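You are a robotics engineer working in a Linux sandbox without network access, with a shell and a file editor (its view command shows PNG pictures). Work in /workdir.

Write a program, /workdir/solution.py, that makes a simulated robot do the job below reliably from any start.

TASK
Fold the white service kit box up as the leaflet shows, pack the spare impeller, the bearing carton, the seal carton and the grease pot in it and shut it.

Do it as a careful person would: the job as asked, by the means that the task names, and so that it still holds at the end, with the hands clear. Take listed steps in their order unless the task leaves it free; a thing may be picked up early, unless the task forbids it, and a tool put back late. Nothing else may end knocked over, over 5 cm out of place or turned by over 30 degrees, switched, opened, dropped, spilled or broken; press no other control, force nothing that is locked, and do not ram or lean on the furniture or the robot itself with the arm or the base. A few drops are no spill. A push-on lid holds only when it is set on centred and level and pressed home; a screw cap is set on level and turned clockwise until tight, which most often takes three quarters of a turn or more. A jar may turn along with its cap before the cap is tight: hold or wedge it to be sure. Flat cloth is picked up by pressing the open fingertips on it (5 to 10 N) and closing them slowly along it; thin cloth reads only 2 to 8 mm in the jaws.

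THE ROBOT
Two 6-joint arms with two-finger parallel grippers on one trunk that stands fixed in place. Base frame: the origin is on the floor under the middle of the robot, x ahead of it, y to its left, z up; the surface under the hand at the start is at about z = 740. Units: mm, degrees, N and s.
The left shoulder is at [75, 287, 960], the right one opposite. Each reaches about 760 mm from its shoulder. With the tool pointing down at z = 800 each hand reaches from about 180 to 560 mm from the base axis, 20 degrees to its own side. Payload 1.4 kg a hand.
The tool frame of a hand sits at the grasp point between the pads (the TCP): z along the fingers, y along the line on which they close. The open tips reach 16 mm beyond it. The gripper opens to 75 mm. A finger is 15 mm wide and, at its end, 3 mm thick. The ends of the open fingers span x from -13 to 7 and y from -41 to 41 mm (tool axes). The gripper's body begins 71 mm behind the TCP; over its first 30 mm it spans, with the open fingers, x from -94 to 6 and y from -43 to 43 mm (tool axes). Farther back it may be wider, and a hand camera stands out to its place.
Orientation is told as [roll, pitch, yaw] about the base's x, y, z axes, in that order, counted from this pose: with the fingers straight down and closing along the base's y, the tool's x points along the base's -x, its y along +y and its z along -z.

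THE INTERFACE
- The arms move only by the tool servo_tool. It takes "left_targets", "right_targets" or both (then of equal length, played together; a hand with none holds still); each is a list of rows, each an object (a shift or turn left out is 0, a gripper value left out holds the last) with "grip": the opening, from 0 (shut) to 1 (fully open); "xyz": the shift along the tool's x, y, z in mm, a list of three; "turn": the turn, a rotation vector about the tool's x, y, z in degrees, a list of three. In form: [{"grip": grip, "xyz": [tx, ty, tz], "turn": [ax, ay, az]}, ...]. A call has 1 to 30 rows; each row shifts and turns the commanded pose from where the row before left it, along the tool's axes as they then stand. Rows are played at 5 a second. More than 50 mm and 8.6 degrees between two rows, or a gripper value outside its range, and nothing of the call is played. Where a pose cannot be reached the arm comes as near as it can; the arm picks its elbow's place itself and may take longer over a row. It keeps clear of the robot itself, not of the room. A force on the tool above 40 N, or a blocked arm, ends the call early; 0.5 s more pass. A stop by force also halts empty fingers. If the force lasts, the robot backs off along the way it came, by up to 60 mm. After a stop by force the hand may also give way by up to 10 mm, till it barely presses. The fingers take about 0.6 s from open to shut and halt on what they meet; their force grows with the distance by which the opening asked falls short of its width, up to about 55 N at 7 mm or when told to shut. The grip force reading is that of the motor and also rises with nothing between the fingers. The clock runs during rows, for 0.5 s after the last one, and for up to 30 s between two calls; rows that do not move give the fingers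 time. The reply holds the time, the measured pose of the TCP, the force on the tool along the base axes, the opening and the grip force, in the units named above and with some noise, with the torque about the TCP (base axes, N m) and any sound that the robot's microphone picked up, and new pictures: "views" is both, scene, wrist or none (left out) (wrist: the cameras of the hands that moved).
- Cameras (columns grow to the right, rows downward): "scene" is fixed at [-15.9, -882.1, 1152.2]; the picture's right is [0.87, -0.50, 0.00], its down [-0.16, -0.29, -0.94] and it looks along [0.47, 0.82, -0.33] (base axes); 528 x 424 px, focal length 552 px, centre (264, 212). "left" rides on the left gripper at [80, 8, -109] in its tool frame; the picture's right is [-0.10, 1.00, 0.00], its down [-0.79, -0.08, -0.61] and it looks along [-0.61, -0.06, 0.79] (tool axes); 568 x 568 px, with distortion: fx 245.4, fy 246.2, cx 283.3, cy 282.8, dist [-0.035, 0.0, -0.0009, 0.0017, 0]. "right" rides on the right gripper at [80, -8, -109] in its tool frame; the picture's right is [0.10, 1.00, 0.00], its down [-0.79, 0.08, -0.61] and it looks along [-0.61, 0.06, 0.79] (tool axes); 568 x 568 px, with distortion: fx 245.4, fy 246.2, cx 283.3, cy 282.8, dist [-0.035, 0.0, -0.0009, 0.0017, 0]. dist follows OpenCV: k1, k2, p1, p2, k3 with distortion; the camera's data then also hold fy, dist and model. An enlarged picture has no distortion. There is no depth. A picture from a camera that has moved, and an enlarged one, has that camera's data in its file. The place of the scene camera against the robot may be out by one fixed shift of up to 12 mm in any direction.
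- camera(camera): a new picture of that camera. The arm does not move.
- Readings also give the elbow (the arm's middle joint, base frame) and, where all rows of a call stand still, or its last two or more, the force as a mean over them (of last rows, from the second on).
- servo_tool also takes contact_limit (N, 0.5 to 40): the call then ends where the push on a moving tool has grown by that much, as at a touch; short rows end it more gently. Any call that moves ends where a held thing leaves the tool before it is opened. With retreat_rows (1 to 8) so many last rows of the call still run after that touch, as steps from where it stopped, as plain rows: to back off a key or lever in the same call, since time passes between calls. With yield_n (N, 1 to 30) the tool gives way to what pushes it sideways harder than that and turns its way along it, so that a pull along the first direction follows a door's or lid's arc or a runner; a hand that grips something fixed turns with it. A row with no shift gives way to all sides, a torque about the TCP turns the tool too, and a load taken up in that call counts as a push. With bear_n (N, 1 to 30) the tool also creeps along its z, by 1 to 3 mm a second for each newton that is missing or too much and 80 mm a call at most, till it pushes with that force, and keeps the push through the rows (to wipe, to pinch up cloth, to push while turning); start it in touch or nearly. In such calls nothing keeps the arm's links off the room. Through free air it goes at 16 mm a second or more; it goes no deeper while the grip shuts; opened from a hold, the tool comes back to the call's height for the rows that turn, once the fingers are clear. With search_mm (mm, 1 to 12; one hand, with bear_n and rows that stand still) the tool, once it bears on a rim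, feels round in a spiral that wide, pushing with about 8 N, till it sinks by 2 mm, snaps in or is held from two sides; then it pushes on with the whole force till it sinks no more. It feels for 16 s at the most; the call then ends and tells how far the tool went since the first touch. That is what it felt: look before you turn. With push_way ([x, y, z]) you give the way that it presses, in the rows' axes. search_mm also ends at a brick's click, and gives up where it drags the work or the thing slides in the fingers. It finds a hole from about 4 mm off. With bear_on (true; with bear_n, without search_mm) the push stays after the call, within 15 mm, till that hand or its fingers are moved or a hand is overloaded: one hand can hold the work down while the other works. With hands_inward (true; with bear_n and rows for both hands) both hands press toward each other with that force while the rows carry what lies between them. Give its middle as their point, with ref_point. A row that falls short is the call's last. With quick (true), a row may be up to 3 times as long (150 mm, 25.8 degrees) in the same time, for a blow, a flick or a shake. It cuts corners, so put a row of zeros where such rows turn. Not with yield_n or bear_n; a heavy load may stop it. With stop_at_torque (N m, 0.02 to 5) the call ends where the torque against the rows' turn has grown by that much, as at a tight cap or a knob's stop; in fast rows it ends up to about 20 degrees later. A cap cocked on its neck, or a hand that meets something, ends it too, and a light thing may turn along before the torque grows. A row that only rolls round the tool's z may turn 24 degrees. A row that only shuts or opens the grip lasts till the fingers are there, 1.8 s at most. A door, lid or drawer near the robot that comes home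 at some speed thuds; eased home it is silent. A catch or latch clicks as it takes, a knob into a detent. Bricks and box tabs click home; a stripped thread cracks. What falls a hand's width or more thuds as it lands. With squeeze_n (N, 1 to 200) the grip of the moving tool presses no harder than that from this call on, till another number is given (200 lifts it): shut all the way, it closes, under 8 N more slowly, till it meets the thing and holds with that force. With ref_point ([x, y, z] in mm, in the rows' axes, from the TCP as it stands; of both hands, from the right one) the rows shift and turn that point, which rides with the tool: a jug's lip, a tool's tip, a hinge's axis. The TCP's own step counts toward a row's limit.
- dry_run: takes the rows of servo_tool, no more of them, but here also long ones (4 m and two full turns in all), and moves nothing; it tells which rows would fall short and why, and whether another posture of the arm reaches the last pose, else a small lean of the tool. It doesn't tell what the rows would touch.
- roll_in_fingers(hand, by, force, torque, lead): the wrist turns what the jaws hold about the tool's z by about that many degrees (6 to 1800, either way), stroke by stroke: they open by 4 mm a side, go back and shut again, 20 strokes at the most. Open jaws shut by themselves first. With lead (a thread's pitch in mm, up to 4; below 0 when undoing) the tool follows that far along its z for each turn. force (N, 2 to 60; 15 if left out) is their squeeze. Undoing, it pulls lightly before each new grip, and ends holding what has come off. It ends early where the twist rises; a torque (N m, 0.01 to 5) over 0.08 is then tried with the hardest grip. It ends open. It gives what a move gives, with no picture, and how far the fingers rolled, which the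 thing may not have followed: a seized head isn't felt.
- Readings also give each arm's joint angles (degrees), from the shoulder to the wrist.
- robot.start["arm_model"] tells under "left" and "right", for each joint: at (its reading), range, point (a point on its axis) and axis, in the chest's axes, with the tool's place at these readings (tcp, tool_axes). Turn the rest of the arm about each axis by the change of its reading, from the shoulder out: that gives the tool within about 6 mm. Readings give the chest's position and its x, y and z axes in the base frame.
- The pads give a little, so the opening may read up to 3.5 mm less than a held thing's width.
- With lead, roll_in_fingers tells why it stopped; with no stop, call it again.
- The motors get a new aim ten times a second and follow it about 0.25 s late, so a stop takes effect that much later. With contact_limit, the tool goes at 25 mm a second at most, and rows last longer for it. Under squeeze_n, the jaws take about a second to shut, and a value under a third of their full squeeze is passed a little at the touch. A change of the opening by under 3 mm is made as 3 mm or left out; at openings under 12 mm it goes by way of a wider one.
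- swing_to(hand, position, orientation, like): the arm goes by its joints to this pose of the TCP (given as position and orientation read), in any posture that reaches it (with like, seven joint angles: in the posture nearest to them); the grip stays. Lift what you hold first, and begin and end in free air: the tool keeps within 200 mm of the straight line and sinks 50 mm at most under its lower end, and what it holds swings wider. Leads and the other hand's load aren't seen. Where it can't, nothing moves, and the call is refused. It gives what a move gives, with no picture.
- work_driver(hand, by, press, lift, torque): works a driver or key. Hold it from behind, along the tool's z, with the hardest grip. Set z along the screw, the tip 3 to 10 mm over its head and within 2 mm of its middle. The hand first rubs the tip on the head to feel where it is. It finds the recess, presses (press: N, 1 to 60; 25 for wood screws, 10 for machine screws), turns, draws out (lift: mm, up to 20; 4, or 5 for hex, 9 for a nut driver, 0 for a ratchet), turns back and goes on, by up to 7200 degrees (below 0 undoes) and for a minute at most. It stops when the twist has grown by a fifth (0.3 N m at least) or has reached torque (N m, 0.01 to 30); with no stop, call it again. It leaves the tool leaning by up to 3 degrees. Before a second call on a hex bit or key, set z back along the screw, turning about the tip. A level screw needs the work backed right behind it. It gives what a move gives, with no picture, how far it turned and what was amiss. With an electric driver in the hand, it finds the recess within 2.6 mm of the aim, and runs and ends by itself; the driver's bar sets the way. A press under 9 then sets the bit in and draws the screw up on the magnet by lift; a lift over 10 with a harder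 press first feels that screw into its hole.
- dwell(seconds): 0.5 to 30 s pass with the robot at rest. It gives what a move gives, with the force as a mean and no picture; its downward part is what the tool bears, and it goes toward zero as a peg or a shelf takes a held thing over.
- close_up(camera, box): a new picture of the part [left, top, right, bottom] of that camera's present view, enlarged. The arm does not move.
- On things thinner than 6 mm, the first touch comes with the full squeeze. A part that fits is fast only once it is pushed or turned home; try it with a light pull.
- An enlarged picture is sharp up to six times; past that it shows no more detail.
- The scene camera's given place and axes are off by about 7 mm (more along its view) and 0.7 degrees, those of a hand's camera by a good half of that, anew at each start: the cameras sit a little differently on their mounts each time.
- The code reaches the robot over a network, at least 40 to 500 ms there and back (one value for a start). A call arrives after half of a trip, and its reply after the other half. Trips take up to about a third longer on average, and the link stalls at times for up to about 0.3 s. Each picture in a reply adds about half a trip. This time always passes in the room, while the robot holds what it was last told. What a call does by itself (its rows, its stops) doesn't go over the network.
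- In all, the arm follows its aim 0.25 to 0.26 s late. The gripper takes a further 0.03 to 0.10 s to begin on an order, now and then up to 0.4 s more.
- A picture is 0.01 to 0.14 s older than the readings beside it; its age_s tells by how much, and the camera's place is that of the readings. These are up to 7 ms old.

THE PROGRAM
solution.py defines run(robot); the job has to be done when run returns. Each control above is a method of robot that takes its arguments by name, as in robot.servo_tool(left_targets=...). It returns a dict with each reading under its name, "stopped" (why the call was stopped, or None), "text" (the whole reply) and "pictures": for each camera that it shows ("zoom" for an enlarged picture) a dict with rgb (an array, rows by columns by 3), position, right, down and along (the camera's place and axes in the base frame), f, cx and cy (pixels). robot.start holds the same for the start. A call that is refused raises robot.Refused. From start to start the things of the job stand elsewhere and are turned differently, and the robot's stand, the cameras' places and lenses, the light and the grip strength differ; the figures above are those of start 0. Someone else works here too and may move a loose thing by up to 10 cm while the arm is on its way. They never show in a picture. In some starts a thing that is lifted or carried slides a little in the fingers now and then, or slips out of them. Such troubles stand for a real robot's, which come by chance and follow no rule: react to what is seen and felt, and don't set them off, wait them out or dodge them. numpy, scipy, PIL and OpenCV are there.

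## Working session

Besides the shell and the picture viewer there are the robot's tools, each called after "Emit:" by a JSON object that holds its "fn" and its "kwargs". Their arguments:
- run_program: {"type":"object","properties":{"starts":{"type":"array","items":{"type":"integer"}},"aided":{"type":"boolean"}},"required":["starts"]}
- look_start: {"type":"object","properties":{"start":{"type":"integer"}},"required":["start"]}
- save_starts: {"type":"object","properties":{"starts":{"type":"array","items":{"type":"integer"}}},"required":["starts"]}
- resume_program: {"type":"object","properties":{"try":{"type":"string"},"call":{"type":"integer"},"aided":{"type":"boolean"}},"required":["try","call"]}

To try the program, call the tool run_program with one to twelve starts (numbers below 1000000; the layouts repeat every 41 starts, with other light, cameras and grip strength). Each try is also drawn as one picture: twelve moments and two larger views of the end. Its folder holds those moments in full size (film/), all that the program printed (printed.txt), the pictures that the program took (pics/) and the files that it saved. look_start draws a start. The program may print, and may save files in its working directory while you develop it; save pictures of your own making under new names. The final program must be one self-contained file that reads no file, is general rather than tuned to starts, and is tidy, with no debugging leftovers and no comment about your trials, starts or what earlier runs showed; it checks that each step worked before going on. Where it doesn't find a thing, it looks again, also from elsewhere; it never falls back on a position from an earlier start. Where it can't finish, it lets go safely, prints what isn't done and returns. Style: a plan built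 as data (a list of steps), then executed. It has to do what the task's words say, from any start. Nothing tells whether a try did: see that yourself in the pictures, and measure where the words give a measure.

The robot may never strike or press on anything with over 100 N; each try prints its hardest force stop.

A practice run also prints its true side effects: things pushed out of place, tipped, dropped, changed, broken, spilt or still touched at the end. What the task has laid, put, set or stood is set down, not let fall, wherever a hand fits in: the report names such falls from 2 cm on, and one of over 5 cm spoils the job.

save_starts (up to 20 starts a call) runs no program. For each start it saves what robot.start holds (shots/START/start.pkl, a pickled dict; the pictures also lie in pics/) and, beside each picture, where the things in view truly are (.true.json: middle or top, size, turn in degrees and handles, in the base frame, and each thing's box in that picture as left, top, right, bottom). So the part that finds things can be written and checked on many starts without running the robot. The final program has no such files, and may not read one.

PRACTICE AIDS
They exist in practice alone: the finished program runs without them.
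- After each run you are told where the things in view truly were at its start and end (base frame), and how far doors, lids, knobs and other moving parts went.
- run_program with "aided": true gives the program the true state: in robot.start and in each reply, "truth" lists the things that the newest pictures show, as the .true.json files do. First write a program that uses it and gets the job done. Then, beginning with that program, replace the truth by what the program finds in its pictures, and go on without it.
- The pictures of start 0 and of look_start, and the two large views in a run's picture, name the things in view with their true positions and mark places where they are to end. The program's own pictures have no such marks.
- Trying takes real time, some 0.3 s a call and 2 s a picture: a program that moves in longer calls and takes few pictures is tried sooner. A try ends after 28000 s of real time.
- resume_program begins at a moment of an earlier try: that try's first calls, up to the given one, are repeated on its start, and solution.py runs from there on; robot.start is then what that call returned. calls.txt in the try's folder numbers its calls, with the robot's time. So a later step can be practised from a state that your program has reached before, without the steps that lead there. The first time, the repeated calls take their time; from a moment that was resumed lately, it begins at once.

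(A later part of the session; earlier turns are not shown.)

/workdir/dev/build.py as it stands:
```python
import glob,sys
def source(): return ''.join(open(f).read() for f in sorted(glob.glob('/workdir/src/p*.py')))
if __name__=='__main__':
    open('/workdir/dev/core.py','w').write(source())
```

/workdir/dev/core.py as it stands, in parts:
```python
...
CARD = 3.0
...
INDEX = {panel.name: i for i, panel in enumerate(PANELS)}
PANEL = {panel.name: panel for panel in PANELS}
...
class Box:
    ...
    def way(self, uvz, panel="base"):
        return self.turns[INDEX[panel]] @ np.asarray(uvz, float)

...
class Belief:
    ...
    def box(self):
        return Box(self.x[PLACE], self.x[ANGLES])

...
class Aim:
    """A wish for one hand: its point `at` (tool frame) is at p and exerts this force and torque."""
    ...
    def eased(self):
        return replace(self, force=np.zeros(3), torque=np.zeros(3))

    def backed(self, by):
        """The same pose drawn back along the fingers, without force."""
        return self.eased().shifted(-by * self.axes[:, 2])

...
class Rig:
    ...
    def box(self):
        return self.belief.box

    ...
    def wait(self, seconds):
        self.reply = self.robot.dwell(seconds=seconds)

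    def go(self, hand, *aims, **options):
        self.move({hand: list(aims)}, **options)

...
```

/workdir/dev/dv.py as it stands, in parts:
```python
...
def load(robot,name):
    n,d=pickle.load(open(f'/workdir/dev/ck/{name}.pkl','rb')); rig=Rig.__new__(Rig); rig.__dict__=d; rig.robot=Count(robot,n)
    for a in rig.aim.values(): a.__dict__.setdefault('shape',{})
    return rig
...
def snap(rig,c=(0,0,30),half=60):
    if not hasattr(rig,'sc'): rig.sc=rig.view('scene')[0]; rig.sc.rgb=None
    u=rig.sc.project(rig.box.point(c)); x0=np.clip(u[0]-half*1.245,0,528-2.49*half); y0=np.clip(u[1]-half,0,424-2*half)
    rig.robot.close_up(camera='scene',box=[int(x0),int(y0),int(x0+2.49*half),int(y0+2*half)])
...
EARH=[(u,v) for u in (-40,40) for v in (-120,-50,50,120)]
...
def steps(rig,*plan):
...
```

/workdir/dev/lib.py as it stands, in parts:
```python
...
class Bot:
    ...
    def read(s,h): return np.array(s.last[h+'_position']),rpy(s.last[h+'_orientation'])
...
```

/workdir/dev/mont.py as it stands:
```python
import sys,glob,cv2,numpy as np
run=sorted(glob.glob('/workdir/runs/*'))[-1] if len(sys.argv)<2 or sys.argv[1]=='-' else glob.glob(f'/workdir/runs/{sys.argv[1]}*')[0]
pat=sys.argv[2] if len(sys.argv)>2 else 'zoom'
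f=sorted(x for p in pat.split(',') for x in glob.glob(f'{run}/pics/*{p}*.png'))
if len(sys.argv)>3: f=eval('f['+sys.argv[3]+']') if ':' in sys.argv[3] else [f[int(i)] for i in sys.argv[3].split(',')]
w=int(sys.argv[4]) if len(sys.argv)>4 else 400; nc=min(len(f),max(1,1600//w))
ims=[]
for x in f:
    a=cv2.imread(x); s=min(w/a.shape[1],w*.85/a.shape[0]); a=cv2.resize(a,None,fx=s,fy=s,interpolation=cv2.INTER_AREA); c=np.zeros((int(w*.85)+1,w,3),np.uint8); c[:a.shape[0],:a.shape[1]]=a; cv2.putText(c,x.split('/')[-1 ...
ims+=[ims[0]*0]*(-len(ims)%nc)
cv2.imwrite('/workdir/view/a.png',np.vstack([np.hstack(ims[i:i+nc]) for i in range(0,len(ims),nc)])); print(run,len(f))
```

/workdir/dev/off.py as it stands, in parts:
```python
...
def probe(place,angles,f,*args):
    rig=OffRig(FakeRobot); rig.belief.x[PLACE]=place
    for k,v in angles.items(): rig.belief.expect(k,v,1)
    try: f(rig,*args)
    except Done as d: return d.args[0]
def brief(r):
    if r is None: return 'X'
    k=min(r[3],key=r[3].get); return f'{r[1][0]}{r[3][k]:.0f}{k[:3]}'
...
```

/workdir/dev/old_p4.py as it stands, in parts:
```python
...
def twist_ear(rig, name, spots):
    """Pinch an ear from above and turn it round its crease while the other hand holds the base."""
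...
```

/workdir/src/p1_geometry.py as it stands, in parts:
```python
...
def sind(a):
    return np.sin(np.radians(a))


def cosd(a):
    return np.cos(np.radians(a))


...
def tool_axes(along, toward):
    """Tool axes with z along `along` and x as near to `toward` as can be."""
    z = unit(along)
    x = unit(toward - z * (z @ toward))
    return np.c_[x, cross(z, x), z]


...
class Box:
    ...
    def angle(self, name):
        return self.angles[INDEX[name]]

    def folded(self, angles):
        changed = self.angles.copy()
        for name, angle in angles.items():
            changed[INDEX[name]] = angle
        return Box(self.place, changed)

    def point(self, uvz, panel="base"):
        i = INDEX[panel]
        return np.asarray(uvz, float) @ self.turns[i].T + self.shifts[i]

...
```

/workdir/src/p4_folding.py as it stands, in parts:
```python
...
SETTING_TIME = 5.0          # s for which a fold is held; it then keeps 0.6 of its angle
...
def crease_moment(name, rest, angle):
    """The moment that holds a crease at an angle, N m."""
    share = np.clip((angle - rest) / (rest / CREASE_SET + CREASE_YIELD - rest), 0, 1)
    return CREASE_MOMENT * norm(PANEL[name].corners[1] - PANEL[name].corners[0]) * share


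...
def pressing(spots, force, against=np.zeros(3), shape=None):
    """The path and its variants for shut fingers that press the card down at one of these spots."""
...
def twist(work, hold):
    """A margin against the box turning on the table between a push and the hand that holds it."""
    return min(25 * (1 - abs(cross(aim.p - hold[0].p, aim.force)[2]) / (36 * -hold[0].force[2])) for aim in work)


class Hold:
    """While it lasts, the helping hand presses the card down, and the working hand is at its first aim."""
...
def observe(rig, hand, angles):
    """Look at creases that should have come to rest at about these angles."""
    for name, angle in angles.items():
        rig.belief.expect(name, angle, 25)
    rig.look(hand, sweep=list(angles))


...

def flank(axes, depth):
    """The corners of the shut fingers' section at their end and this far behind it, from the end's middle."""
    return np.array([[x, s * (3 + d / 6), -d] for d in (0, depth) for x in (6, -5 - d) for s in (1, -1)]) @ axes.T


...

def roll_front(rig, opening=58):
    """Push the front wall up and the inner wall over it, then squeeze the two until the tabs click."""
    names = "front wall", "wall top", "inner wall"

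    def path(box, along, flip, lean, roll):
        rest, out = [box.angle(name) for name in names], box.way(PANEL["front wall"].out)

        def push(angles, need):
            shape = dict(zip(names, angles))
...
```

```bash
cd /workdir
python3 - <<'E'
s=open('src/p4_folding.py').read()
a=s.index('def flank'); b=s.index('def roll_front')
open('dev/old_sweep.py','w').write(s[a:b])
s=s[:a]+'''def twist_ear(rig, name, spots, last=150):
    """Pinch an ear from above and turn it round its crease while the other hand holds the base."""
    ear, side = PANEL[name], PANEL[name].parent

    def path(box, flip, upright, lean, ahead):
        rest = box.angle(name)

        def at(a, opening=CARD, upright=upright):
            shape = {side: upright, name: a}
            bent = box.folded(shape)
            out, top = bent.way(ear.out, name), bent.way(PANEL[side].out, name)
            pinch = bent.point(ear.hinge + ear.out * (32 if flip < 0 else 36) + PANEL[side].out * 2, name)
            axes = tool_axes(-top * cosd(lean) + out * sind(lean), flip * out)
            torque = bent.way(ear.axis, name) * crease_moment(name, rest, a) * (opening == CARD)
            return Aim(pinch, axes, opening, torque=torque, bite=9 * (opening == CARD), shape=shape)
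        first, final = replace(at(rest + ahead, 50), shape={}), at(90, 30, 87)
        return [first.backed(40), first, *[at(a) for a in np.linspace(rest + ahead, last, 6)],
                at(90, upright=87).eased(), final, final.backed(40)]

    ways = product((1, -1), (78, 85), (-20, 0, 20), (0, 25))
    with Hold(rig, path, ways, *pressing(spots, 12)) as hold:
        hand, aims = hold.hand, path(rig.box, *hold.way)
        rig.go(hand, *aims[:2])
        rig.go(hand, aims[2], rest=3, squeeze_n=30)
        rig.go(hand, *aims[3:-3], swing=7, rest=1)
        rig.wait(SETTING_TIME)
        rig.go(hand, *aims[-3:], swing=8, step=15, squeeze_n=200)
    observe(rig, hand, {name: 0.6 * last, side: 82})


'''+s[b:]
open('src/p4_folding.py','w').write(s)
E
python3 dev/build.py; cd dev; cat > t13.py <<'E'
from off import *
from multiprocessing import Pool
S={'left side':82,'right side':82}; EARH=[(u,v) for u in (-40,40) for v in (-120,-50,50,120)]
def f(pl): return pl,[(lambda r:(brief(r),r and r[2][0]))(probe(pl,S,twist_ear,n,EARH)) for n in INDEX if 'ear' in n]
if __name__=='__main__':
  for r in Pool(2).imap(f,[(x,y,180) for x in (365,390,415) for y in (0,80)]): print(*r)
E
time python3 t13.py
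```

```text
(365, 0, 180) [('l13car', (-1, 78, -20, 25)), ('r13car', (-1, 78, -20, 25)), ('l16car', (1, 85, -20, 25)), ('r16car', (1, 85, -20, 25))]
(365, 80, 180) [('l15car', (-1, 85, 0, 25)), ('r13car', (-1, 78, -20, 25)), ('l16car', (1, 85, -20, 25)), ('X', None)]
(390, 0, 180) [('l15car', (-1, 85, 0, 25)), ('r15car', (-1, 85, 0, 25)), ('l16car', (1, 85, -20, 25)), ('r16car', (1, 85, -20, 25))]
(390, 80, 180) [('l15car', (-1, 85, 0, 25)), ('r10joi', (-1, 85, 0, 25)), ('l16car', (1, 85, -20, 25)), ('X', None)]
(415, 0, 180) [('l15car', (-1, 85, 0, 25)), ('r15car', (-1, 85, 0, 25)), ('l10joi', (1, 85, -20, 25)), ('r10joi', (1, 85, -20, 25))]
(415, 80, 180) [('l15car', (-1, 85, 0, 25)), ('r13joi', (-1, 85, 0, 25)), ('l16car', (1, 85, -20, 25)), ('X', None)]
real	0m20.209s
user	0m37.149s
sys	0m1.171s
```

```bash
cd /workdir; cat > solution.py <<'E'
import sys; sys.path.insert(0,'/workdir/dev')
from dv import *
def run(robot):
    rig=load(robot,'sides')
    steps(rig,*[(twist_ear,n,EARH) for n in INDEX if 'ear' in n],('ears',),(raise_edge,'front wall',55,'inner wall',6),('fraised',),(roll_front,),('front',)); snap(rig,(0,-40,30),50)
E
```

```text
(no output)
```

Emit:
{"fn": "resume_program", "kwargs": {"try": "039_start0", "call": 157, "aided": true}}

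```text
start 0: the program ran to its end; ended at 561 s after 119 calls; force stops 0; side effects: none; picture: runs/040_start0/film.png
truly, at the start (base frame, mm): white service kit box middle [428.0, 18.0, 741.0], turned -175.0 degrees; spare impeller middle [639.0, 179.0, 749.0], turned 109.0 degrees; white service kit box inside top [428.0, 16.0, 743.0], turned -175.0 degrees; bearing carton middle [424.0, 270.0, 748.0], turned -92.0 degrees; seal carton middle [508.0, -498.0, 749.0], turned -111.0 degrees; grease pot middle [302.0, -366.0, 749.0], turned -155.0 degrees; white service kit box right lid wing middle [334.0, -213.0, 741.0], turned to 0.0 degrees (shut 90.0, open 0.0); white service kit box lid middle [446.0, -201.0, 741.0], turned to 0.0 degrees (shut 90.0, open 0.0); white service kit box lid flap middle [454.0, -303.0, 741.0], turned to 0.0 degrees (shut 90.0, open 0.0); white service kit box right back ear middle [315.0, -104.0, 741.0], turned to 0.0 degrees (shut 90.0, open 0.0); white service kit box right front ear middle [297.0, 120.0, 741.0], turned to -0.0 degrees (shut 90.0, open 0.0); white service kit box back wall middle [437.0, -94.0, 741.0], turned to -0.0 degrees (shut 90.0, open 0.0); white service kit box right side middle [306.0, 8.0, 741.0], turned to 0.0 degrees (shut 90.0, open 0.0); white service kit box left lid wing middle [557.0, -195.0, 741.0], turned to 0.0 degrees (shut 90.0, open 0.0); white service kit box front wall middle [419.0, 130.0, 741.0], turned to -0.0 degrees (shut 90.0, open 0.0); white service kit box wall top middle [416.0, 158.0, 741.0], turned to -0.0 degrees (shut 90.0, open 0.0)
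truly, at the end (base frame, mm): white service kit box middle [388.0, 30.0, 741.0], turned 180.0 degrees; spare impeller middle [639.0, 179.0, 749.0], turned 109.0 degrees; white service kit box inside top [388.0, 28.0, 743.0], turned 180.0 degrees; bearing carton middle [424.0, 270.0, 748.0], turned -92.0 degrees; seal carton middle [508.0, -498.0, 749.0], turned -111.0 degrees; grease pot middle [302.0, -366.0, 749.0], turned -155.0 degrees; white service kit box right back ear middle [315.0, -54.0, 771.0], turned to 87.6 degrees (shut 90.0, open 0.0); white service kit box right front ear middle [318.0, 115.0, 771.0], turned to 87.4 degrees (shut 90.0, open 0.0); white service kit box back wall middle [387.0, -82.0, 742.0], turned to 0.1 degrees (shut 90.0, open 0.0); white service kit box front wall middle [389.0, 142.0, 742.0], turned to 0.6 degrees (shut 90.0, open 0.0); white service kit box left back ear middle [460.0, -55.0, 771.0], turned to 88.0 degrees (shut 90.0, open 0.0); white service kit box wall top middle [389.0, 171.0, 743.0], turned to 21.0 degrees (shut 90.0, open 0.0); white service kit box right side middle [288.0, 31.0, 767.0], turned to 82.3 degrees (shut 90.0, open 0.0); white service kit box inner wall middle [389.0, 197.0, 754.0], turned to -0.0 degrees (shut 90.0, open 0.0); white service kit box left front ear middle [490.0, 142.0, 767.0], turned to -1.3 degrees (shut 90.0, open 0.0); white service kit box left side middle [489.0, 29.0, 767.0], turned to 80.5 degrees (shut 90.0, open 0.0)
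truly, parts that move: white service kit box right lid wing turns from 90 (shut) to 0 (open) degrees: 0 at the start, 0 to 0.3 on the way, 0.3 at the end; white service kit box lid turns from 90 (shut) to 0 (open) degrees: 0 at the start, -0.1 to 0.1 on the way, -0.1 at the end; white service kit box lid flap turns from 90 (shut) to 0 (open) degrees: 0 at the start, 0 to 0.5 on the way, 0.5 at the end; white service kit box right back ear turns from 90 (shut) to 0 (open) degrees: 0 at the start, -12.2 to 149.8 on the way, 87.6 at the end; white service kit box right front ear turns from 90 (shut) to 0 (open) degrees: -0 at the start, -12.2 to 149.5 on the way, 87.4 at the end; white service kit box back wall turns from 90 (shut) to 0 (open) degrees: -0 at the start, -1.6 to 0.1 on the way, 0.1 at the end; white service kit box right side turns from 90 (shut) to 0 (open) degrees: 0 at the start, 0 to 140.5 on the way, 82.3 at the end; white service kit box left lid wing turns from 90 (shut) to 0 (open) degrees: 0 at the start, 0 to 0.3 on the way, 0.2 at the end
t373 twist_ear right front ear RFE=88/88 RS=82/82 d(0,4,-0.1)@389,29,180
t410 twist_ear right back ear RBE=88/88 d(-2,4,-0.2)@389,29,180
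t445 twist_ear left front ear LS=64/64 d(-1,3,-0.2)@389,29,180
t485 twist_ear left back ear LBE=88/88 LS=80/81 d(-1,2,-0.4)@388,30,180
CK ears 040_start0 call 223 t 485.1
t522 raise_edge front wall WT=21/21 d(-2,3,-0.9)@388,30,180
CK fraised 040_start0 call 248 t 521.5
t559 roll_front  d(-1,3,-0.7)@388,30,180
CK front 040_start0 call 275 t 559.2
```

```bash
cd /workdir; dev/lg | awk '/pair/ || ($1>=190 && $1<=205) || ($1>=224 && $1<=248)' | sed -E 's/^([0-9]+) [a-z_<>]+ /\1 /' | cut -c1-130 | sed -n '3,45p'
```

```text
  pair ('left', (1, 85, -20, 25), ((40, 120), 135, 0.1, 0.4))
194 r@43,120,12 e3,0,-1 r0,-1,0 F1,0,0 w0/42
195 r@44,120,4 e4,0,1 r0,-1,0 F-1,-1,-4 w0/42
196 r@45,120,4 e0,0,0 r-1,0,0 F3,0,-8 w0/42
198 l@-96,-126,37 e-12,-10,6 r-1,2,1 F1,2,-2 w51/0 LFE=-7 LS=68
199 l@-113,-136,38 e-29,-20,7 r-3,6,2 F1,3,-5 w0/42 LFE=-2 LS=62
200 l@-81,-56,31 e0,-4,0 r0,0,0 F-3,2,0 w0/42 LS=64
202 l@-52,-83,70 e-2,0,1 r1,0,0 F2,-1,1 w30/0
203 r@44,117,76 e-2,-3,1 r-1,1,0 F0,1,1 w0/42
  pair ('right', (1, 85, -20, 0), ((-40, -120), 225, 0.4, -0.4))
  pair ('left', ((-18.159999999999243), 1, -12), (((29.999999999998828), (43.39999999999492)), 225, 0.1, 0.8))
227 r@34,45,11 e4,1,-2 r0,-1,0 F-1,1,0 w0/40
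228 r@34,45,4 e4,1,1 r0,0,0 F-1,-2,-6 w0/40
229 r@37,44,4 e3,0,0 r-1,0,1 F3,0,-18 w0/39
231 l@19,-203,10 e1,-3,-1 r0,0,0 F1,0,-1 w74/0
232 l@19,-203,1 e0,-3,-1 r0,0,0 F2,1,-3 w74/0
233 l@18,-194,1 e0,-1,-1 r0,0,0 F-3,3,-1 w75/1
234 l@18,-195,1 e0,-2,-1 r-1,0,0 F-2,7,-1 w75/2
235 l@17,-194,12 e-1,-1,4 r-1,0,0 F0,4,2 w75/1 IW=4 WT=5 FW=2
236 l@17,-192,20 e-1,-1,2 r1,0,0 F1,6,1 w75/3 IW=8 WT=9
237 l@18,-189,27 e-1,1,1 r1,0,0 F0,6,2 w75/3 IW=13 WT=14
238 l@18,-185,34 e0,2,1 r2,0,0 F0,6,1 w75/2 IW=14 WT=20
239 l@18,-180,40 e0,5,0 r2,0,1 F0,5,2 w75/2 WT=29
240 l@18,-175,45 e-1,8,0 r3,0,0 F0,4,1 w75/2 WT=36
241 l@18,-168,50 e0,12,-1 r3,0,0 F0,4,1 w75/2 WT=45
242 l@17,-162,54 e-1,16,-2 r4,0,0 F0,3,2 w75/1 WT=52
243 l@12,-146,59 e-6,30,-1 r6,1,1 F0,1,2 w74/0 FW=1 WT=21 IW=-1
244 l@20,-200,72 e2,0,0 r0,0,0 F2,-1,1 w74/0
245 r@33,43,76 e-1,-1,2 r-1,1,0 F0,-1,1 w0/40
  pair ('left', (-15, 1, 0, 0), ((20, 50), 225, 0.1, 0.8))
```

```bash
cd /workdir; python3 - <<'E'
s=open('src/p4_folding.py').read()
s=s.replace("first, final = replace(at(rest + ahead, 50), shape={}), at(90, 30, 87)","first, final = replace(at(rest + ahead, 60), p=at(rest, 60, box.angle(side)).p, shape={}), at(90, 30, 87)")
s=s.replace("(-20, 0, 20), (0, 25))","(-20, 0, 20), (0, 15))")
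s=s.replace("spots, last=150):","spots, last=154):")
open('src/p4_folding.py','w').write(s)
E
python3 dev/build.py; cd dev; python3 t13.py
```

```text
(365, 0, 180) [('l13car', (-1, 78, -20, 15)), ('r13car', (-1, 78, -20, 15)), ('l16car', (1, 85, -20, 15)), ('r16car', (1, 85, -20, 15))]
(365, 80, 180) [('l15car', (-1, 85, 0, 15)), ('r5joi', (-1, 85, -20, 15)), ('l16car', (1, 85, -20, 15)), ('X', None)]
(390, 0, 180) [('l13car', (-1, 78, -20, 15)), ('r13car', (-1, 78, -20, 15)), ('l15joi', (1, 85, -20, 15)), ('r15joi', (1, 85, -20, 15))]
(390, 80, 180) [('l15car', (-1, 85, 0, 15)), ('r7joi', (-1, 78, -20, 15)), ('l16car', (1, 85, -20, 15)), ('X', None)]
(415, 0, 180) [('l13joi', (-1, 85, 0, 15)), ('r13joi', (-1, 85, 0, 15)), ('l2joi', (1, 85, -20, 15)), ('r2joi', (1, 85, -20, 15))]
(415, 80, 180) [('l15car', (-1, 85, 0, 15)), ('r4joi', (-1, 78, -20, 15)), ('l16car', (1, 85, -20, 15)), ('X', None)]
```

Emit:
{"fn": "resume_program", "kwargs": {"try": "039_start0", "call": 157, "aided": true}}

```text
start 0: the program ran to its end; ended at 566 s after 122 calls; force stops 0; side effects: none; picture: runs/041_start0/film.png
truly, at the start (base frame, mm): white service kit box middle [428.0, 18.0, 741.0], turned -175.0 degrees; spare impeller middle [639.0, 179.0, 749.0], turned 109.0 degrees; white service kit box inside top [428.0, 16.0, 743.0], turned -175.0 degrees; bearing carton middle [424.0, 270.0, 748.0], turned -92.0 degrees; seal carton middle [508.0, -498.0, 749.0], turned -111.0 degrees; grease pot middle [302.0, -366.0, 749.0], turned -155.0 degrees; white service kit box right lid wing middle [334.0, -213.0, 741.0], turned to 0.0 degrees (shut 90.0, open 0.0); white service kit box lid middle [446.0, -201.0, 741.0], turned to 0.0 degrees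 (shut 90.0, open 0.0); white service kit box lid flap middle [454.0, -303.0, 741.0], turned to 0.0 degrees (shut 90.0, open 0.0); white service kit box right back ear middle [315.0, -104.0, 741.0], turned to 0.0 degrees (shut 90.0, open 0.0); white service kit box right front ear middle [297.0, 120.0, 741.0], turned to -0.0 degrees (shut 90.0, open 0.0); white service kit box back wall middle [437.0, -94.0, 741.0], turned to -0.0 degrees (shut 90.0, open 0.0); white service kit box right side middle [306.0, 8.0, 741.0], turned to 0.0 degrees (shut 90.0, open 0.0); white service kit box left lid wing middle [557.0, -195.0, 741.0], turned to 0.0 degrees (shut 90.0, open 0.0); white service kit box front wall middle [419.0, 130.0, 741.0], turned to -0.0 degrees (shut 90.0, open 0.0); white service kit box wall top middle [416.0, 158.0, 741.0], turned to -0.0 degrees (shut 90.0, open 0.0)
truly, at the end (base frame, mm): white service kit box middle [388.0, 30.0, 741.0], turned -179.0 degrees; spare impeller middle [639.0, 179.0, 749.0], turned 109.0 degrees; white service kit box inside top [388.0, 29.0, 743.0], turned -179.0 degrees; bearing carton middle [424.0, 270.0, 748.0], turned -92.0 degrees; seal carton middle [508.0, -498.0, 749.0], turned -111.0 degrees; grease pot middle [302.0, -366.0, 749.0], turned -155.0 degrees; white service kit box inner wall middle [386.0, 136.0, 810.0], turned to 39.4 degrees (shut 90.0, open 0.0); white service kit box wall top middle [386.0, 148.0, 786.0], turned to 29.5 degrees (shut 90.0, open 0.0); white service kit box front wall middle [387.0, 133.0, 762.0], turned to 52.5 degrees (shut 90.0, open 0.0); white service kit box left front ear middle [459.0, 115.0, 771.0], turned to 89.3 degrees (shut 90.0, open 0.0); white service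 kit box right back ear middle [318.0, -54.0, 771.0], turned to 90.7 degrees (shut 90.0, open 0.0); white service kit box left back ear middle [462.0, -51.0, 771.0], turned to 90.7 degrees (shut 90.0, open 0.0); white service kit box back wall middle [390.0, -82.0, 742.0], turned to 0.1 degrees (shut 90.0, open 0.0); white service kit box right front ear middle [316.0, 112.0, 771.0], turned to 90.3 degrees (shut 90.0, open 0.0); white service kit box right side middle [288.0, 29.0, 767.0], turned to 82.4 degrees (shut 90.0, open 0.0); white service kit box left side middle [489.0, 32.0, 767.0], turned to 80.7 degrees (shut 90.0, open 0.0)
truly, parts that move: white service kit box right lid wing turns from 90 (shut) to 0 (open) degrees: 0 at the start, 0 to 0.3 on the way, 0.3 at the end; white service kit box lid turns from 90 (shut) to 0 (open) degrees: 0 at the start, 0 to 0.1 on the way, -0 at the end; white service kit box lid flap turns from 90 (shut) to 0 (open) degrees: 0 at the start, 0 to 0.5 on the way, 0.5 at the end; white service kit box right back ear turns from 90 (shut) to 0 (open) degrees: 0 at the start, -0.3 to 154.7 on the way, 90.7 at the end; white service kit box right front ear turns from 90 (shut) to 0 (open) degrees: -0 at the start, -0.3 to 154.1 on the way, 90.3 at the end; white service kit box back wall turns from 90 (shut) to 0 (open) degrees: -0 at the start, -1.3 to 0.1 on the way, 0.1 at the end; white service kit box right side turns from 90 (shut) to 0 (open) degrees: 0 at the start, 0 to 84.7 on the way, 82.4 at the end; white service kit box left lid wing turns from 90 (shut) to 0 (open) degrees: 0 at the start, 0 to 0.2 on the way, 0.2 at the end
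t372 twist_ear right front ear RFE=90/90 RS=82/82 d(1,4,0.3)@388,30,-180
t409 twist_ear right back ear LS=80/80 RBE=91/91 d(-2,3,-0.0)@388,30,-180
t446 twist_ear left front ear LFE=90/90 d(-1,3,-0.5)@388,31,-179
t485 twist_ear left back ear LBE=91/91 d(-1,2,0.1)@389,31,-179
CK ears 041_start0 call 223 t 485.4
t527 raise_edge front wall FW=18/18 d(-1,2,-0.5)@388,31,-179
CK fraised 041_start0 call 251 t 527.0
t565 roll_front  FW=52/53 IW=39/40 WT=30/30 d(-1,2,0.3)@388,30,-179
CK front 041_start0 call 278 t 564.7
```

```bash
cd /workdir; dev/ls | awk '$1>=252'; python3 dev/mont.py - zoom -1 700
```

```text
  pair ('left', (-1, 85, 0, 15), ((40, 120), 180, 0.1, 0.4))
  pair ('right', (-1, 78, -20, 15), ((-40, -120), 180, 0.4, -0.8))
  pair ('left', (1, 85, -20, 15), ((40, 120), 135, 0.1, 0.4))
  pair ('right', (1, 85, -20, 15), ((-40, -120), 225, 0.4, -0.4))
  pair ('left', ((-18.159999999999243), 1, -12), (((0.0), (43.39999999999492)), 225, 0.1, 0.8))
  pair ('left', (15, 1, 0, 0), ((0, 50), 225, 0.1, 0.8))
259 l@-13,-202,26 e2,-1,9 F-1,0,-6 w58/0
260 l@-13,-184,47 e2,-2,7 F-1,4,-1 w57/0 WT=2 FW=28
261 l@-13,-167,69 e2,-4,6 F0,4,0 w57/0 IW=4 WT=5 FW=39
262 l@-13,-142,88 e2,-1,8 F0,3,-2 w58/0 IW=8 WT=9 FW=53
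263 l@-14,-111,97 e1,4,7 F-3,3,-2 w58/0 FW=72
264 l@-14,-79,98 e1,9,2 F-2,2,0 w58/0 WT=7 FW=91
265 l@-15,-64,94 e0,10,-1 F-2,5,-1 w57/0 IW=13 WT=15 FW=93 LFE=108 RFE=114
266 l@-15,-54,88 e0,8,-2 F-3,4,-2 w58/0 WT=27 LFE=110
267 l@-15,-45,77 e0,8,-4 F-3,4,-2 w58/0 WT=44
268 l@-15,-40,65 e0,6,-5 F-3,2,-5 w58/0 WT=60 RFE=111
269 l@-15,-39,60 e0,4,4 F0,0,-10 w58/0 IW=24 WT=57 LS=82
270 l@-15,-68,54 e0,1,14 F1,2,-14 w58/0 WT=50 IW=40 RFE=110
271 l@-15,-62,52 e0,11,25 F1,0,-22 w45/4 IW=42 LS=84 RS=84
272 l@-14,-70,52 e1,9,36 F-1,0,-25 w30/12 WT=36 IW=64 FW=92 LFE=107 RFE=107
273 l@-14,-74,52 e1,9,38 F-1,1,-21 w23/29 WT=27 IW=78 LFE=105 RFE=105
274 l@-17,-86,86 e-2,-3,0 F0,1,2 w40/0 IW=40 WT=30 FW=53 LFE=89 RFE=90 RS=82 LS=81
/workdir/runs/041_start0 1
```

View /workdir/view/a.png

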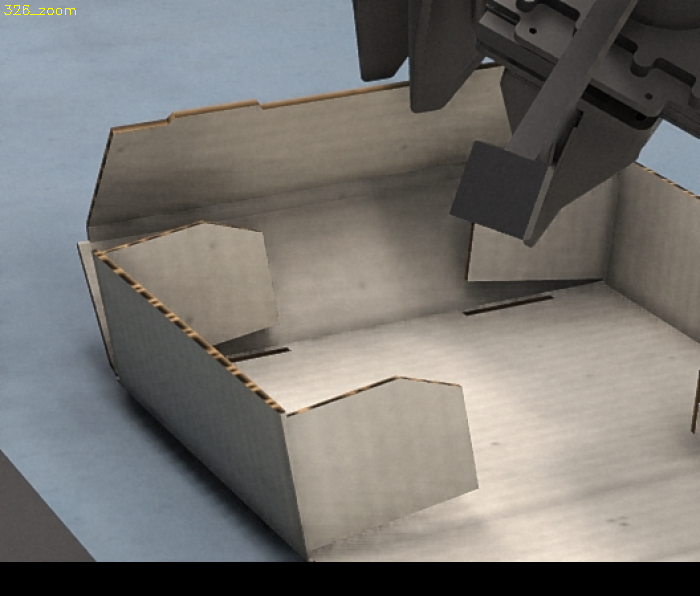

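```bash
cd /workdir; cat solution.py; cat dev/dv.py; wc -l src/*.py
```

```text
import sys; sys.path.insert(0,'/workdir/dev')
from dv import *
def run(robot):
    rig=load(robot,'sides')
    steps(rig,*[(twist_ear,n,EARH) for n in INDEX if 'ear' in n],('ears',),(raise_edge,'front wall',55,'inner wall',6),('fraised',),(roll_front,),('front',)); snap(rig,(0,-40,30),50)
"""development helpers: counting robot, checkpoints, truth printing, overlays"""
import sys,pickle,os; sys.path.insert(0,'/workdir/dev')
from core import *
import core
np.set_printoptions(precision=1,suppress=True,linewidth=170)
SH={'':'box','right side':'RS','left side':'LS','right front ear':'RFE','left front ear':'LFE','right back ear':'RBE','left back ear':'LBE','front wall':'FW','wall top':'WT','inner wall':'IW','back wall':'BW','lid':'LID','lid flap':'FL','right lid wing':'RW','left lid wing':'LW'}
PN={'RS':'right side','LS':'left side','RFE':'right front ear','LFE':'left front ear','RBE':'right back ear','LBE':'left back ear','FW':'front wall','WT':'wall top','IW':'inner wall','BW':'back wall','LID':'lid','FL':'flap','RW':'right wing','LW':'left wing'}
def angles(r):
    o={}
    for t in r.get('truth',[]):
        n=t['name'][22:]
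        if t['name'].startswith('white') and n in SH: o[SH[n]]=t['now'] if 'now' in t else (*[int(c) for c in t['centre']],int(t['yaw']),t['tilt'])
    return o
class Count:
    def __init__(s,robot,n=0): s._r=robot; s.n=n; s.start=robot.start; s.Refused=robot.Refused; s.last=robot.start; s.shown={}
    def __getattr__(s,k):
        f=getattr(s._r,k)
        def g(**kw):
            s.n+=1; r=f(**kw); s.last=r
            if r.get('stopped') or (k=='servo_tool' and 'short' in r['text']): print('ODD',s.n,r.get('stopped'),[l for l in r['text'].split('\n') if 'short' in l])
            snd=[l for l in r.get('text','').split('\n') if any(w in l for w in ('click','thud','crack','sound','heard'))]
            if snd: print('SOUND',s.n,snd)
            return r
        return g
def show(rig,only=None):
    a=angles(rig.robot.last); old=rig.robot.shown; o=' '.join(f'{k}={v}'.replace(' ','') if k=='box' else f'{k}={v:.0f}' for k,v in sorted(a.items()) if (v!=old.get(k) if k=='box' else abs(v-old.get(k,0))>.9))
    old.update({k:v for k,v in a.items() if k=='box' or abs(v-old.get(k,0))>.9}); return o
def rep(rig,tag,h=None):
    s=''
    if h: s=f'{rig.box.local(rig.where(h)).round()} e{(rig.box.axes.T@(rig.where(h)-rig.aim[h].p)).round()} F{(rig.box.axes.T@rig.felt(h)).round()} w{rig.opening(h):.0f}'
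    print(tag,' '.join(s.replace('.','').split()),show(rig))
def save(rig,name):
    d={k:v for k,v in rig.__dict__.items() if k!='robot'}; d['reply']={k:v for k,v in rig.reply.items() if k!='pictures'}
    pickle.dump((rig.robot.n,d),open(f'/workdir/dev/ck/{name}.pkl','wb')); print('CK',name,os.path.basename(os.getcwd()),'call',rig.robot.n,'t',rig.reply['time'])
def load(robot,name):
    n,d=pickle.load(open(f'/workdir/dev/ck/{name}.pkl','rb')); rig=Rig.__new__(Rig); rig.__dict__=d; rig.robot=Count(robot,n)
    for a in rig.aim.values(): a.__dict__.setdefault('shape',{})
    return rig
def fresh(robot):
    rig=Rig(Count(robot)); t=[t for t in robot.start['truth'] if t['name']=='white service kit box'][0]; rig.belief.x[PLACE]=*t['centre'][:2],t['yaw']; return rig
def snap(rig,c=(0,0,30),half=60):
    if not hasattr(rig,'sc'): rig.sc=rig.view('scene')[0]; rig.sc.rgb=None
    u=rig.sc.project(rig.box.point(c)); x0=np.clip(u[0]-half*1.245,0,528-2.49*half); y0=np.clip(u[1]-half,0,424-2*half)
    rig.robot.close_up(camera='scene',box=[int(x0),int(y0),int(x0+2.49*half),int(y0+2*half)])
_see=Belief.see_box; NV=[0]
def see(self,name,view,q,mount,sweep=()):
    r=_see(self,name,view,q,mount,sweep); im=cv2.resize(np.clip(view.rgb[...,::-1],0,255).astype(np.uint8),None,fx=1.5,fy=1.5)
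    if hasattr(view,'marks'):
        for u,g in zip(view.project(view.marks[0]),view.marks[1]): cv2.circle(im,tuple(int(c*1.5+.75) for c in u),1,(0,200,0) if g else (0,0,255),-1)
    os.makedirs('fit',exist_ok=True); NV[0]+=1; cv2.imwrite(f'fit/{NV[0]:03d}_{name}{"" if r else "_X"}.jpg',im); return r
Belief.see_box=see
def park(rig,h): rig.travel(h,Aim(np.array([290,-400.*side_of(h),930]),turn(Z,-15*side_of(h))@DOWN,75))
def calibrate(rig,h):
    s=side_of(h); c=rig.box.point([0,30,0])
    for k,(az,tilt,roll,d) in enumerate(((0,10,0,40),(-60,25,20,-10),(60,25,-25,20),(0,40,0,30),(80,15,25,-20))):
        out=unit((c-shoulder(h))*[1,1,0]); R=turn(cross(out,Z),tilt)@turn(out,roll*s)@tool_axes(-Z,turn(Z,az*s)@-out)
        rig.travel(h,Aim(c-out*(d+30)+Z*100,R,75))
        if k==0: rig.look_at_fingers(h)
        if not rig.look(h): print('look failed',h,k)
def straddle(B,name,along,d,phi,w,sgn,lean=0,press=0,lift=0,z=0,clamp=False):
    """inner fingertip d inside the crease of `name`, hand rolled inward by phi; sgn=+1: tool y points outward"""
    P=PANELS[INDEX[name]]; o,a,n=(B.way(v,P.parent) for v in (P.out,P.axis,Z)); h=B.point(P.hinge,P.parent)+a*along+n*1.5
    y=o*cosd(phi)+n*sind(phi); zt=o*sind(phi)-n*cosd(phi); R=np.c_[cross(sgn*y,zt),sgn*y,zt]@turn(Y,lean)
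    x=0.5+np.clip(-np.sign(R[2,0])*abs(lean),-5.5,5.5)
    at=np.array([x,-sgn*(w/2+np.clip(1.5+phi/3,0,3)),TIP]); F=-zt*lift
    return Aim(h-o*d+n*z,R,w,at,-n*press+F,cross(y*w/1000,F),clamp)
def best_sgn(rig,h,f):
    return max((1,-1),key=lambda s:min(joint_room(rig.belief.link_angles(h,a.tcp,a.axes)) for a in f(s)))
def compliance(rig,h):
    L=chain(h,rig.wished[h]); J=cross(L[2],rig.aim[h].p-L[3])
    return J.T@(J/STIFFNESS[:,None])/1000*np.pi/180
def lead(rig,h,aim,extra,cap=25,gain=0.8,**k):
    rig.go(h,replace(aim,force=aim.force+extra),**k); e=aim.p-rig.where(h)
    extra=extra+gain*np.linalg.solve(compliance(rig,h),e); return extra*min(1,cap/max(norm(extra),1e-6))
import itertools
def margins(rig,h,a,box=None,others=None):
    q=rig.belief.link_angles(h,a.tcp,a.axes); L=chain(h,q); push=cross(L[2],a.p-L[3])@a.force/1000+L[2]@a.torque
    c=q+push/STIFFNESS*1.1; off=rig.belief.x[SLOT[h]][:6]
    m={'joint':min(joint_room(q),joint_room(c)),'lag':(72-norm(chain(h,c)[0]-L[0]))/2}
    if m['joint']<-10: return m
    sc,rad=arm_capsules(h,c,a.opening); seg,rad=arm_capsules(h,q+off,a.opening); m['body']=min(body_room(sc,rad),body_room(seg,rad))/1.5
    pts=(seg[:,0]+(seg[:,1]-seg[:,0])*np.linspace(0,1,5)[:,None,None]).reshape(-1,3); r=np.tile(rad,5); far=(pts-a.tcp)@a.axes[:,2]<-12
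    m['table']=(pts[far,2]-r[far]).min()-TABLE
    m['leaf']=(np.maximum(np.maximum(0.9*(575+0.45*(pts[:,2]-TABLE)-pts[:,0]),pts[:,2]-1020),abs(pts[:,1])-380)-r).min()/1.5
    if box is not None: m['card']=(box.distance(pts[far])-r[far]).min()*2
    if others is not None: m['arm']=min((segment_gaps(s,others[0])-rad[:,None]-others[1]).min() for s in (seg,sc))/2
    return m
def pick(rig,cands,others=None,tag=''):
    """cands: iterable of (key,hand,[(aim,box)])"""
    best=None
    for key,h,path in cands:
        M={}
        for a,b in path:
            for k,v in margins(rig,h,a,b,others).items(): M[k]=min(M.get(k,99),v)
            s=-8*np.log(sum(np.exp(-v/8) for v in M.values()))
            if best and s<best[0]: break
        else: best=s,key,h,path,M
    print('pick',tag,best[1],best[2],{k:int(v) for k,v in best[4].items() if v<12}); return best[1:4]
def swept(rig,h,aims):
    S=[]
    for a in aims:
        q=rig.belief.link_angles(h,a.tcp,a.axes); L=chain(h,q); push=cross(L[2],a.p-L[3])@a.force/1000
        S+=[arm_capsules(h,q,a.opening),arm_capsules(h,q+push/STIFFNESS,a.opening)]
    return [np.concatenate(p) for p in zip(*S)]
def holder(rig,g,spots,F,others,box=None):
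    def c():
        for sp,az,tx,ty in itertools.product(spots,range(0,360,45),(-.2,0,.2,.4),(-.2,0,.2,.4)):
            yield (sp,az,tx,ty),g,[(Aim(rig.box.point([*sp,3]),tool_axes([tx,ty*side_of(g),-1],turn(Z,az)@X),0,force=-F*Z),box or rig.box)]
    return pick(rig,c(),others,'hold')[2][0][0]
def press(rig,g,a):
    b=replace(a,force=0*Z); rig.travel(g,b.shifted(60*Z)); rig.go(g,b,a)
def unpress(rig,g):
    b=replace(rig.aim[g],force=0*Z); rig.go(g,b,b.shifted(70*Z),step=20)
def cmp(rig,tag=''):
    """belief against truth, with a fresh scene picture for the truth"""
    rig.robot.camera(camera='scene'); a=angles(rig.robot.last); B=rig.box; old=rig.robot.shown; o=[]
    for k,v in sorted(a.items()):
        if k=='box': o.append('d(%.0f,%.0f,%.1f)'%(B.place[0]-v[0],B.place[1]-v[1],(B.place[2]-v[3]+180)%360-180)+f'@{v[0]},{v[1]},{v[3]}'+(f' tilt{v[4]}' if v[4] else '')); continue
        b=B.angle(PN[k])
        if abs(v-old.get(k,0))>1.5 or abs(b-v)>5: o.append(f'{k}={v:.0f}/{b:.0f}'); old[k]=v
    print(f't{rig.reply["time"]:.0f}',tag,*o)
def do(rig,f,*a,**k):
    f(rig,*a,**k); cmp(rig,f.__name__+' '+(a[0] if a and isinstance(a[0],str) else ''))
BASE=[(u,v) for u in (-35,0,35) for v in (-55,55)]
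LID=[(u,v) for u in (-30,30) for v in (170,200)]
EARH=[(u,v) for u in (-40,40) for v in (-120,-50,50,120)]
DRAG=[[(u,v) for u in (-50,0,50) for v in (-120,-50)],[(u,v) for u in (-50,0,50) for v in (160,220)]]
_play=Rig.play; LAST={}
def play(self,poses,rows_per_call,*pa,**o):
    try: _play(self,poses,rows_per_call,*pa,**o)
    finally:
        if isinstance(self.robot,Count):
            B=self.box; s=f'{self.robot.n} {sys._getframe(3 if sys._getframe(2).f_code.co_name=="go" else 2).f_code.co_name[:9]}'
            for h in poses:
                a=self.aim[h]; p,R=self.pose(h); f=lambda v:','.join(f'{c:.0f}' for c in v)
                s+=f' {h[0]}@{f(B.local(self.where(h)))} e{f(B.axes.T@(self.where(h)-a.p))} r{f(B.axes.T@rotvec(R@a.axes.T))} F{f(B.axes.T@self.felt(h))} w{self.opening(h):.0f}/{self.reply[h+"_finger_force"]:.0f}'
            for k,v in angles(self.robot.last).items():
                if k=='box':
                    if k not in LAST or max(abs(np.subtract(v,LAST[k])))>1.5: s+=f' box{f(v)}'; LAST[k]=v
                elif abs(v-LAST.get(k,0))>1.2: s+=f' {k}={v:.0f}'; LAST[k]=v
            pickle.dump((self.robot.n,{h:(poses[h][-1][:2],self.read_pose(h),self.felt(h),self.reply[h+'_ft_torque'],self.heading[h].copy(),self.aim[h].force) for h in poses},self.reply['stopped']),open('raw.pkl','ab'))
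            open('log.txt','a').write(s.replace('-0,','0,').replace('-0 ','0 ')+'\n')
Rig.play=play
_cp=Rig.choose_pair; _ch=Rig.choose
def cp(self,*a): r=_cp(self,*a); open('log.txt','a').write(f'  pair {r}\n'.replace('np.float64','')); return r
def ch(self,*a): r=_ch(self,*a); open('log.txt','a').write(f'  choose {r}\n'.replace('np.float64','')); return r
Rig.choose_pair=cp; Rig.choose=ch

_ob=core.observe; CHEAT=True
def ob(rig,hand,ang):
    if CHEAT:
        rig.robot.camera(camera='scene')
        for k,v in angles(rig.robot.last).items():
            if k=='box': rig.belief.x[PLACE]=*v[:2],v[3]; rig.belief.nudged(2,1)
            else: rig.belief.expect(PN[k],v,.5)
        rig.look(hand); return
    _ob(rig,hand,ang); open('log.txt','a').write('  seen '+' '.join(f'{k}={rig.box.angle(k):.0f}' for k in ang)+'\n')
core.observe=ob
def steps(rig,*plan):
    for f,*a in plan:
        try:
            if isinstance(f,str): save(rig,f)
            else: do(rig,f,*a)
        except Trouble as t:
            print('TROUBLE',f.__name__,a[:1],t); return False
    return True

def goto(rig,goal):
    for _ in range(3):
        d=np.subtract(goal,rig.box.place); d[2]=(d[2]+180)%360-180
        if abs(d[0])<7 and abs(d[1])<20 and abs(d[2])<4: return
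        drag(rig,rig.box.place+d*1.12,DRAG); core.observe(rig,'left',{})
  309 src/p1_geometry.py
  286 src/p2_sight.py
  382 src/p3_motion.py
  313 src/p4_folding.py
 1290 total
```

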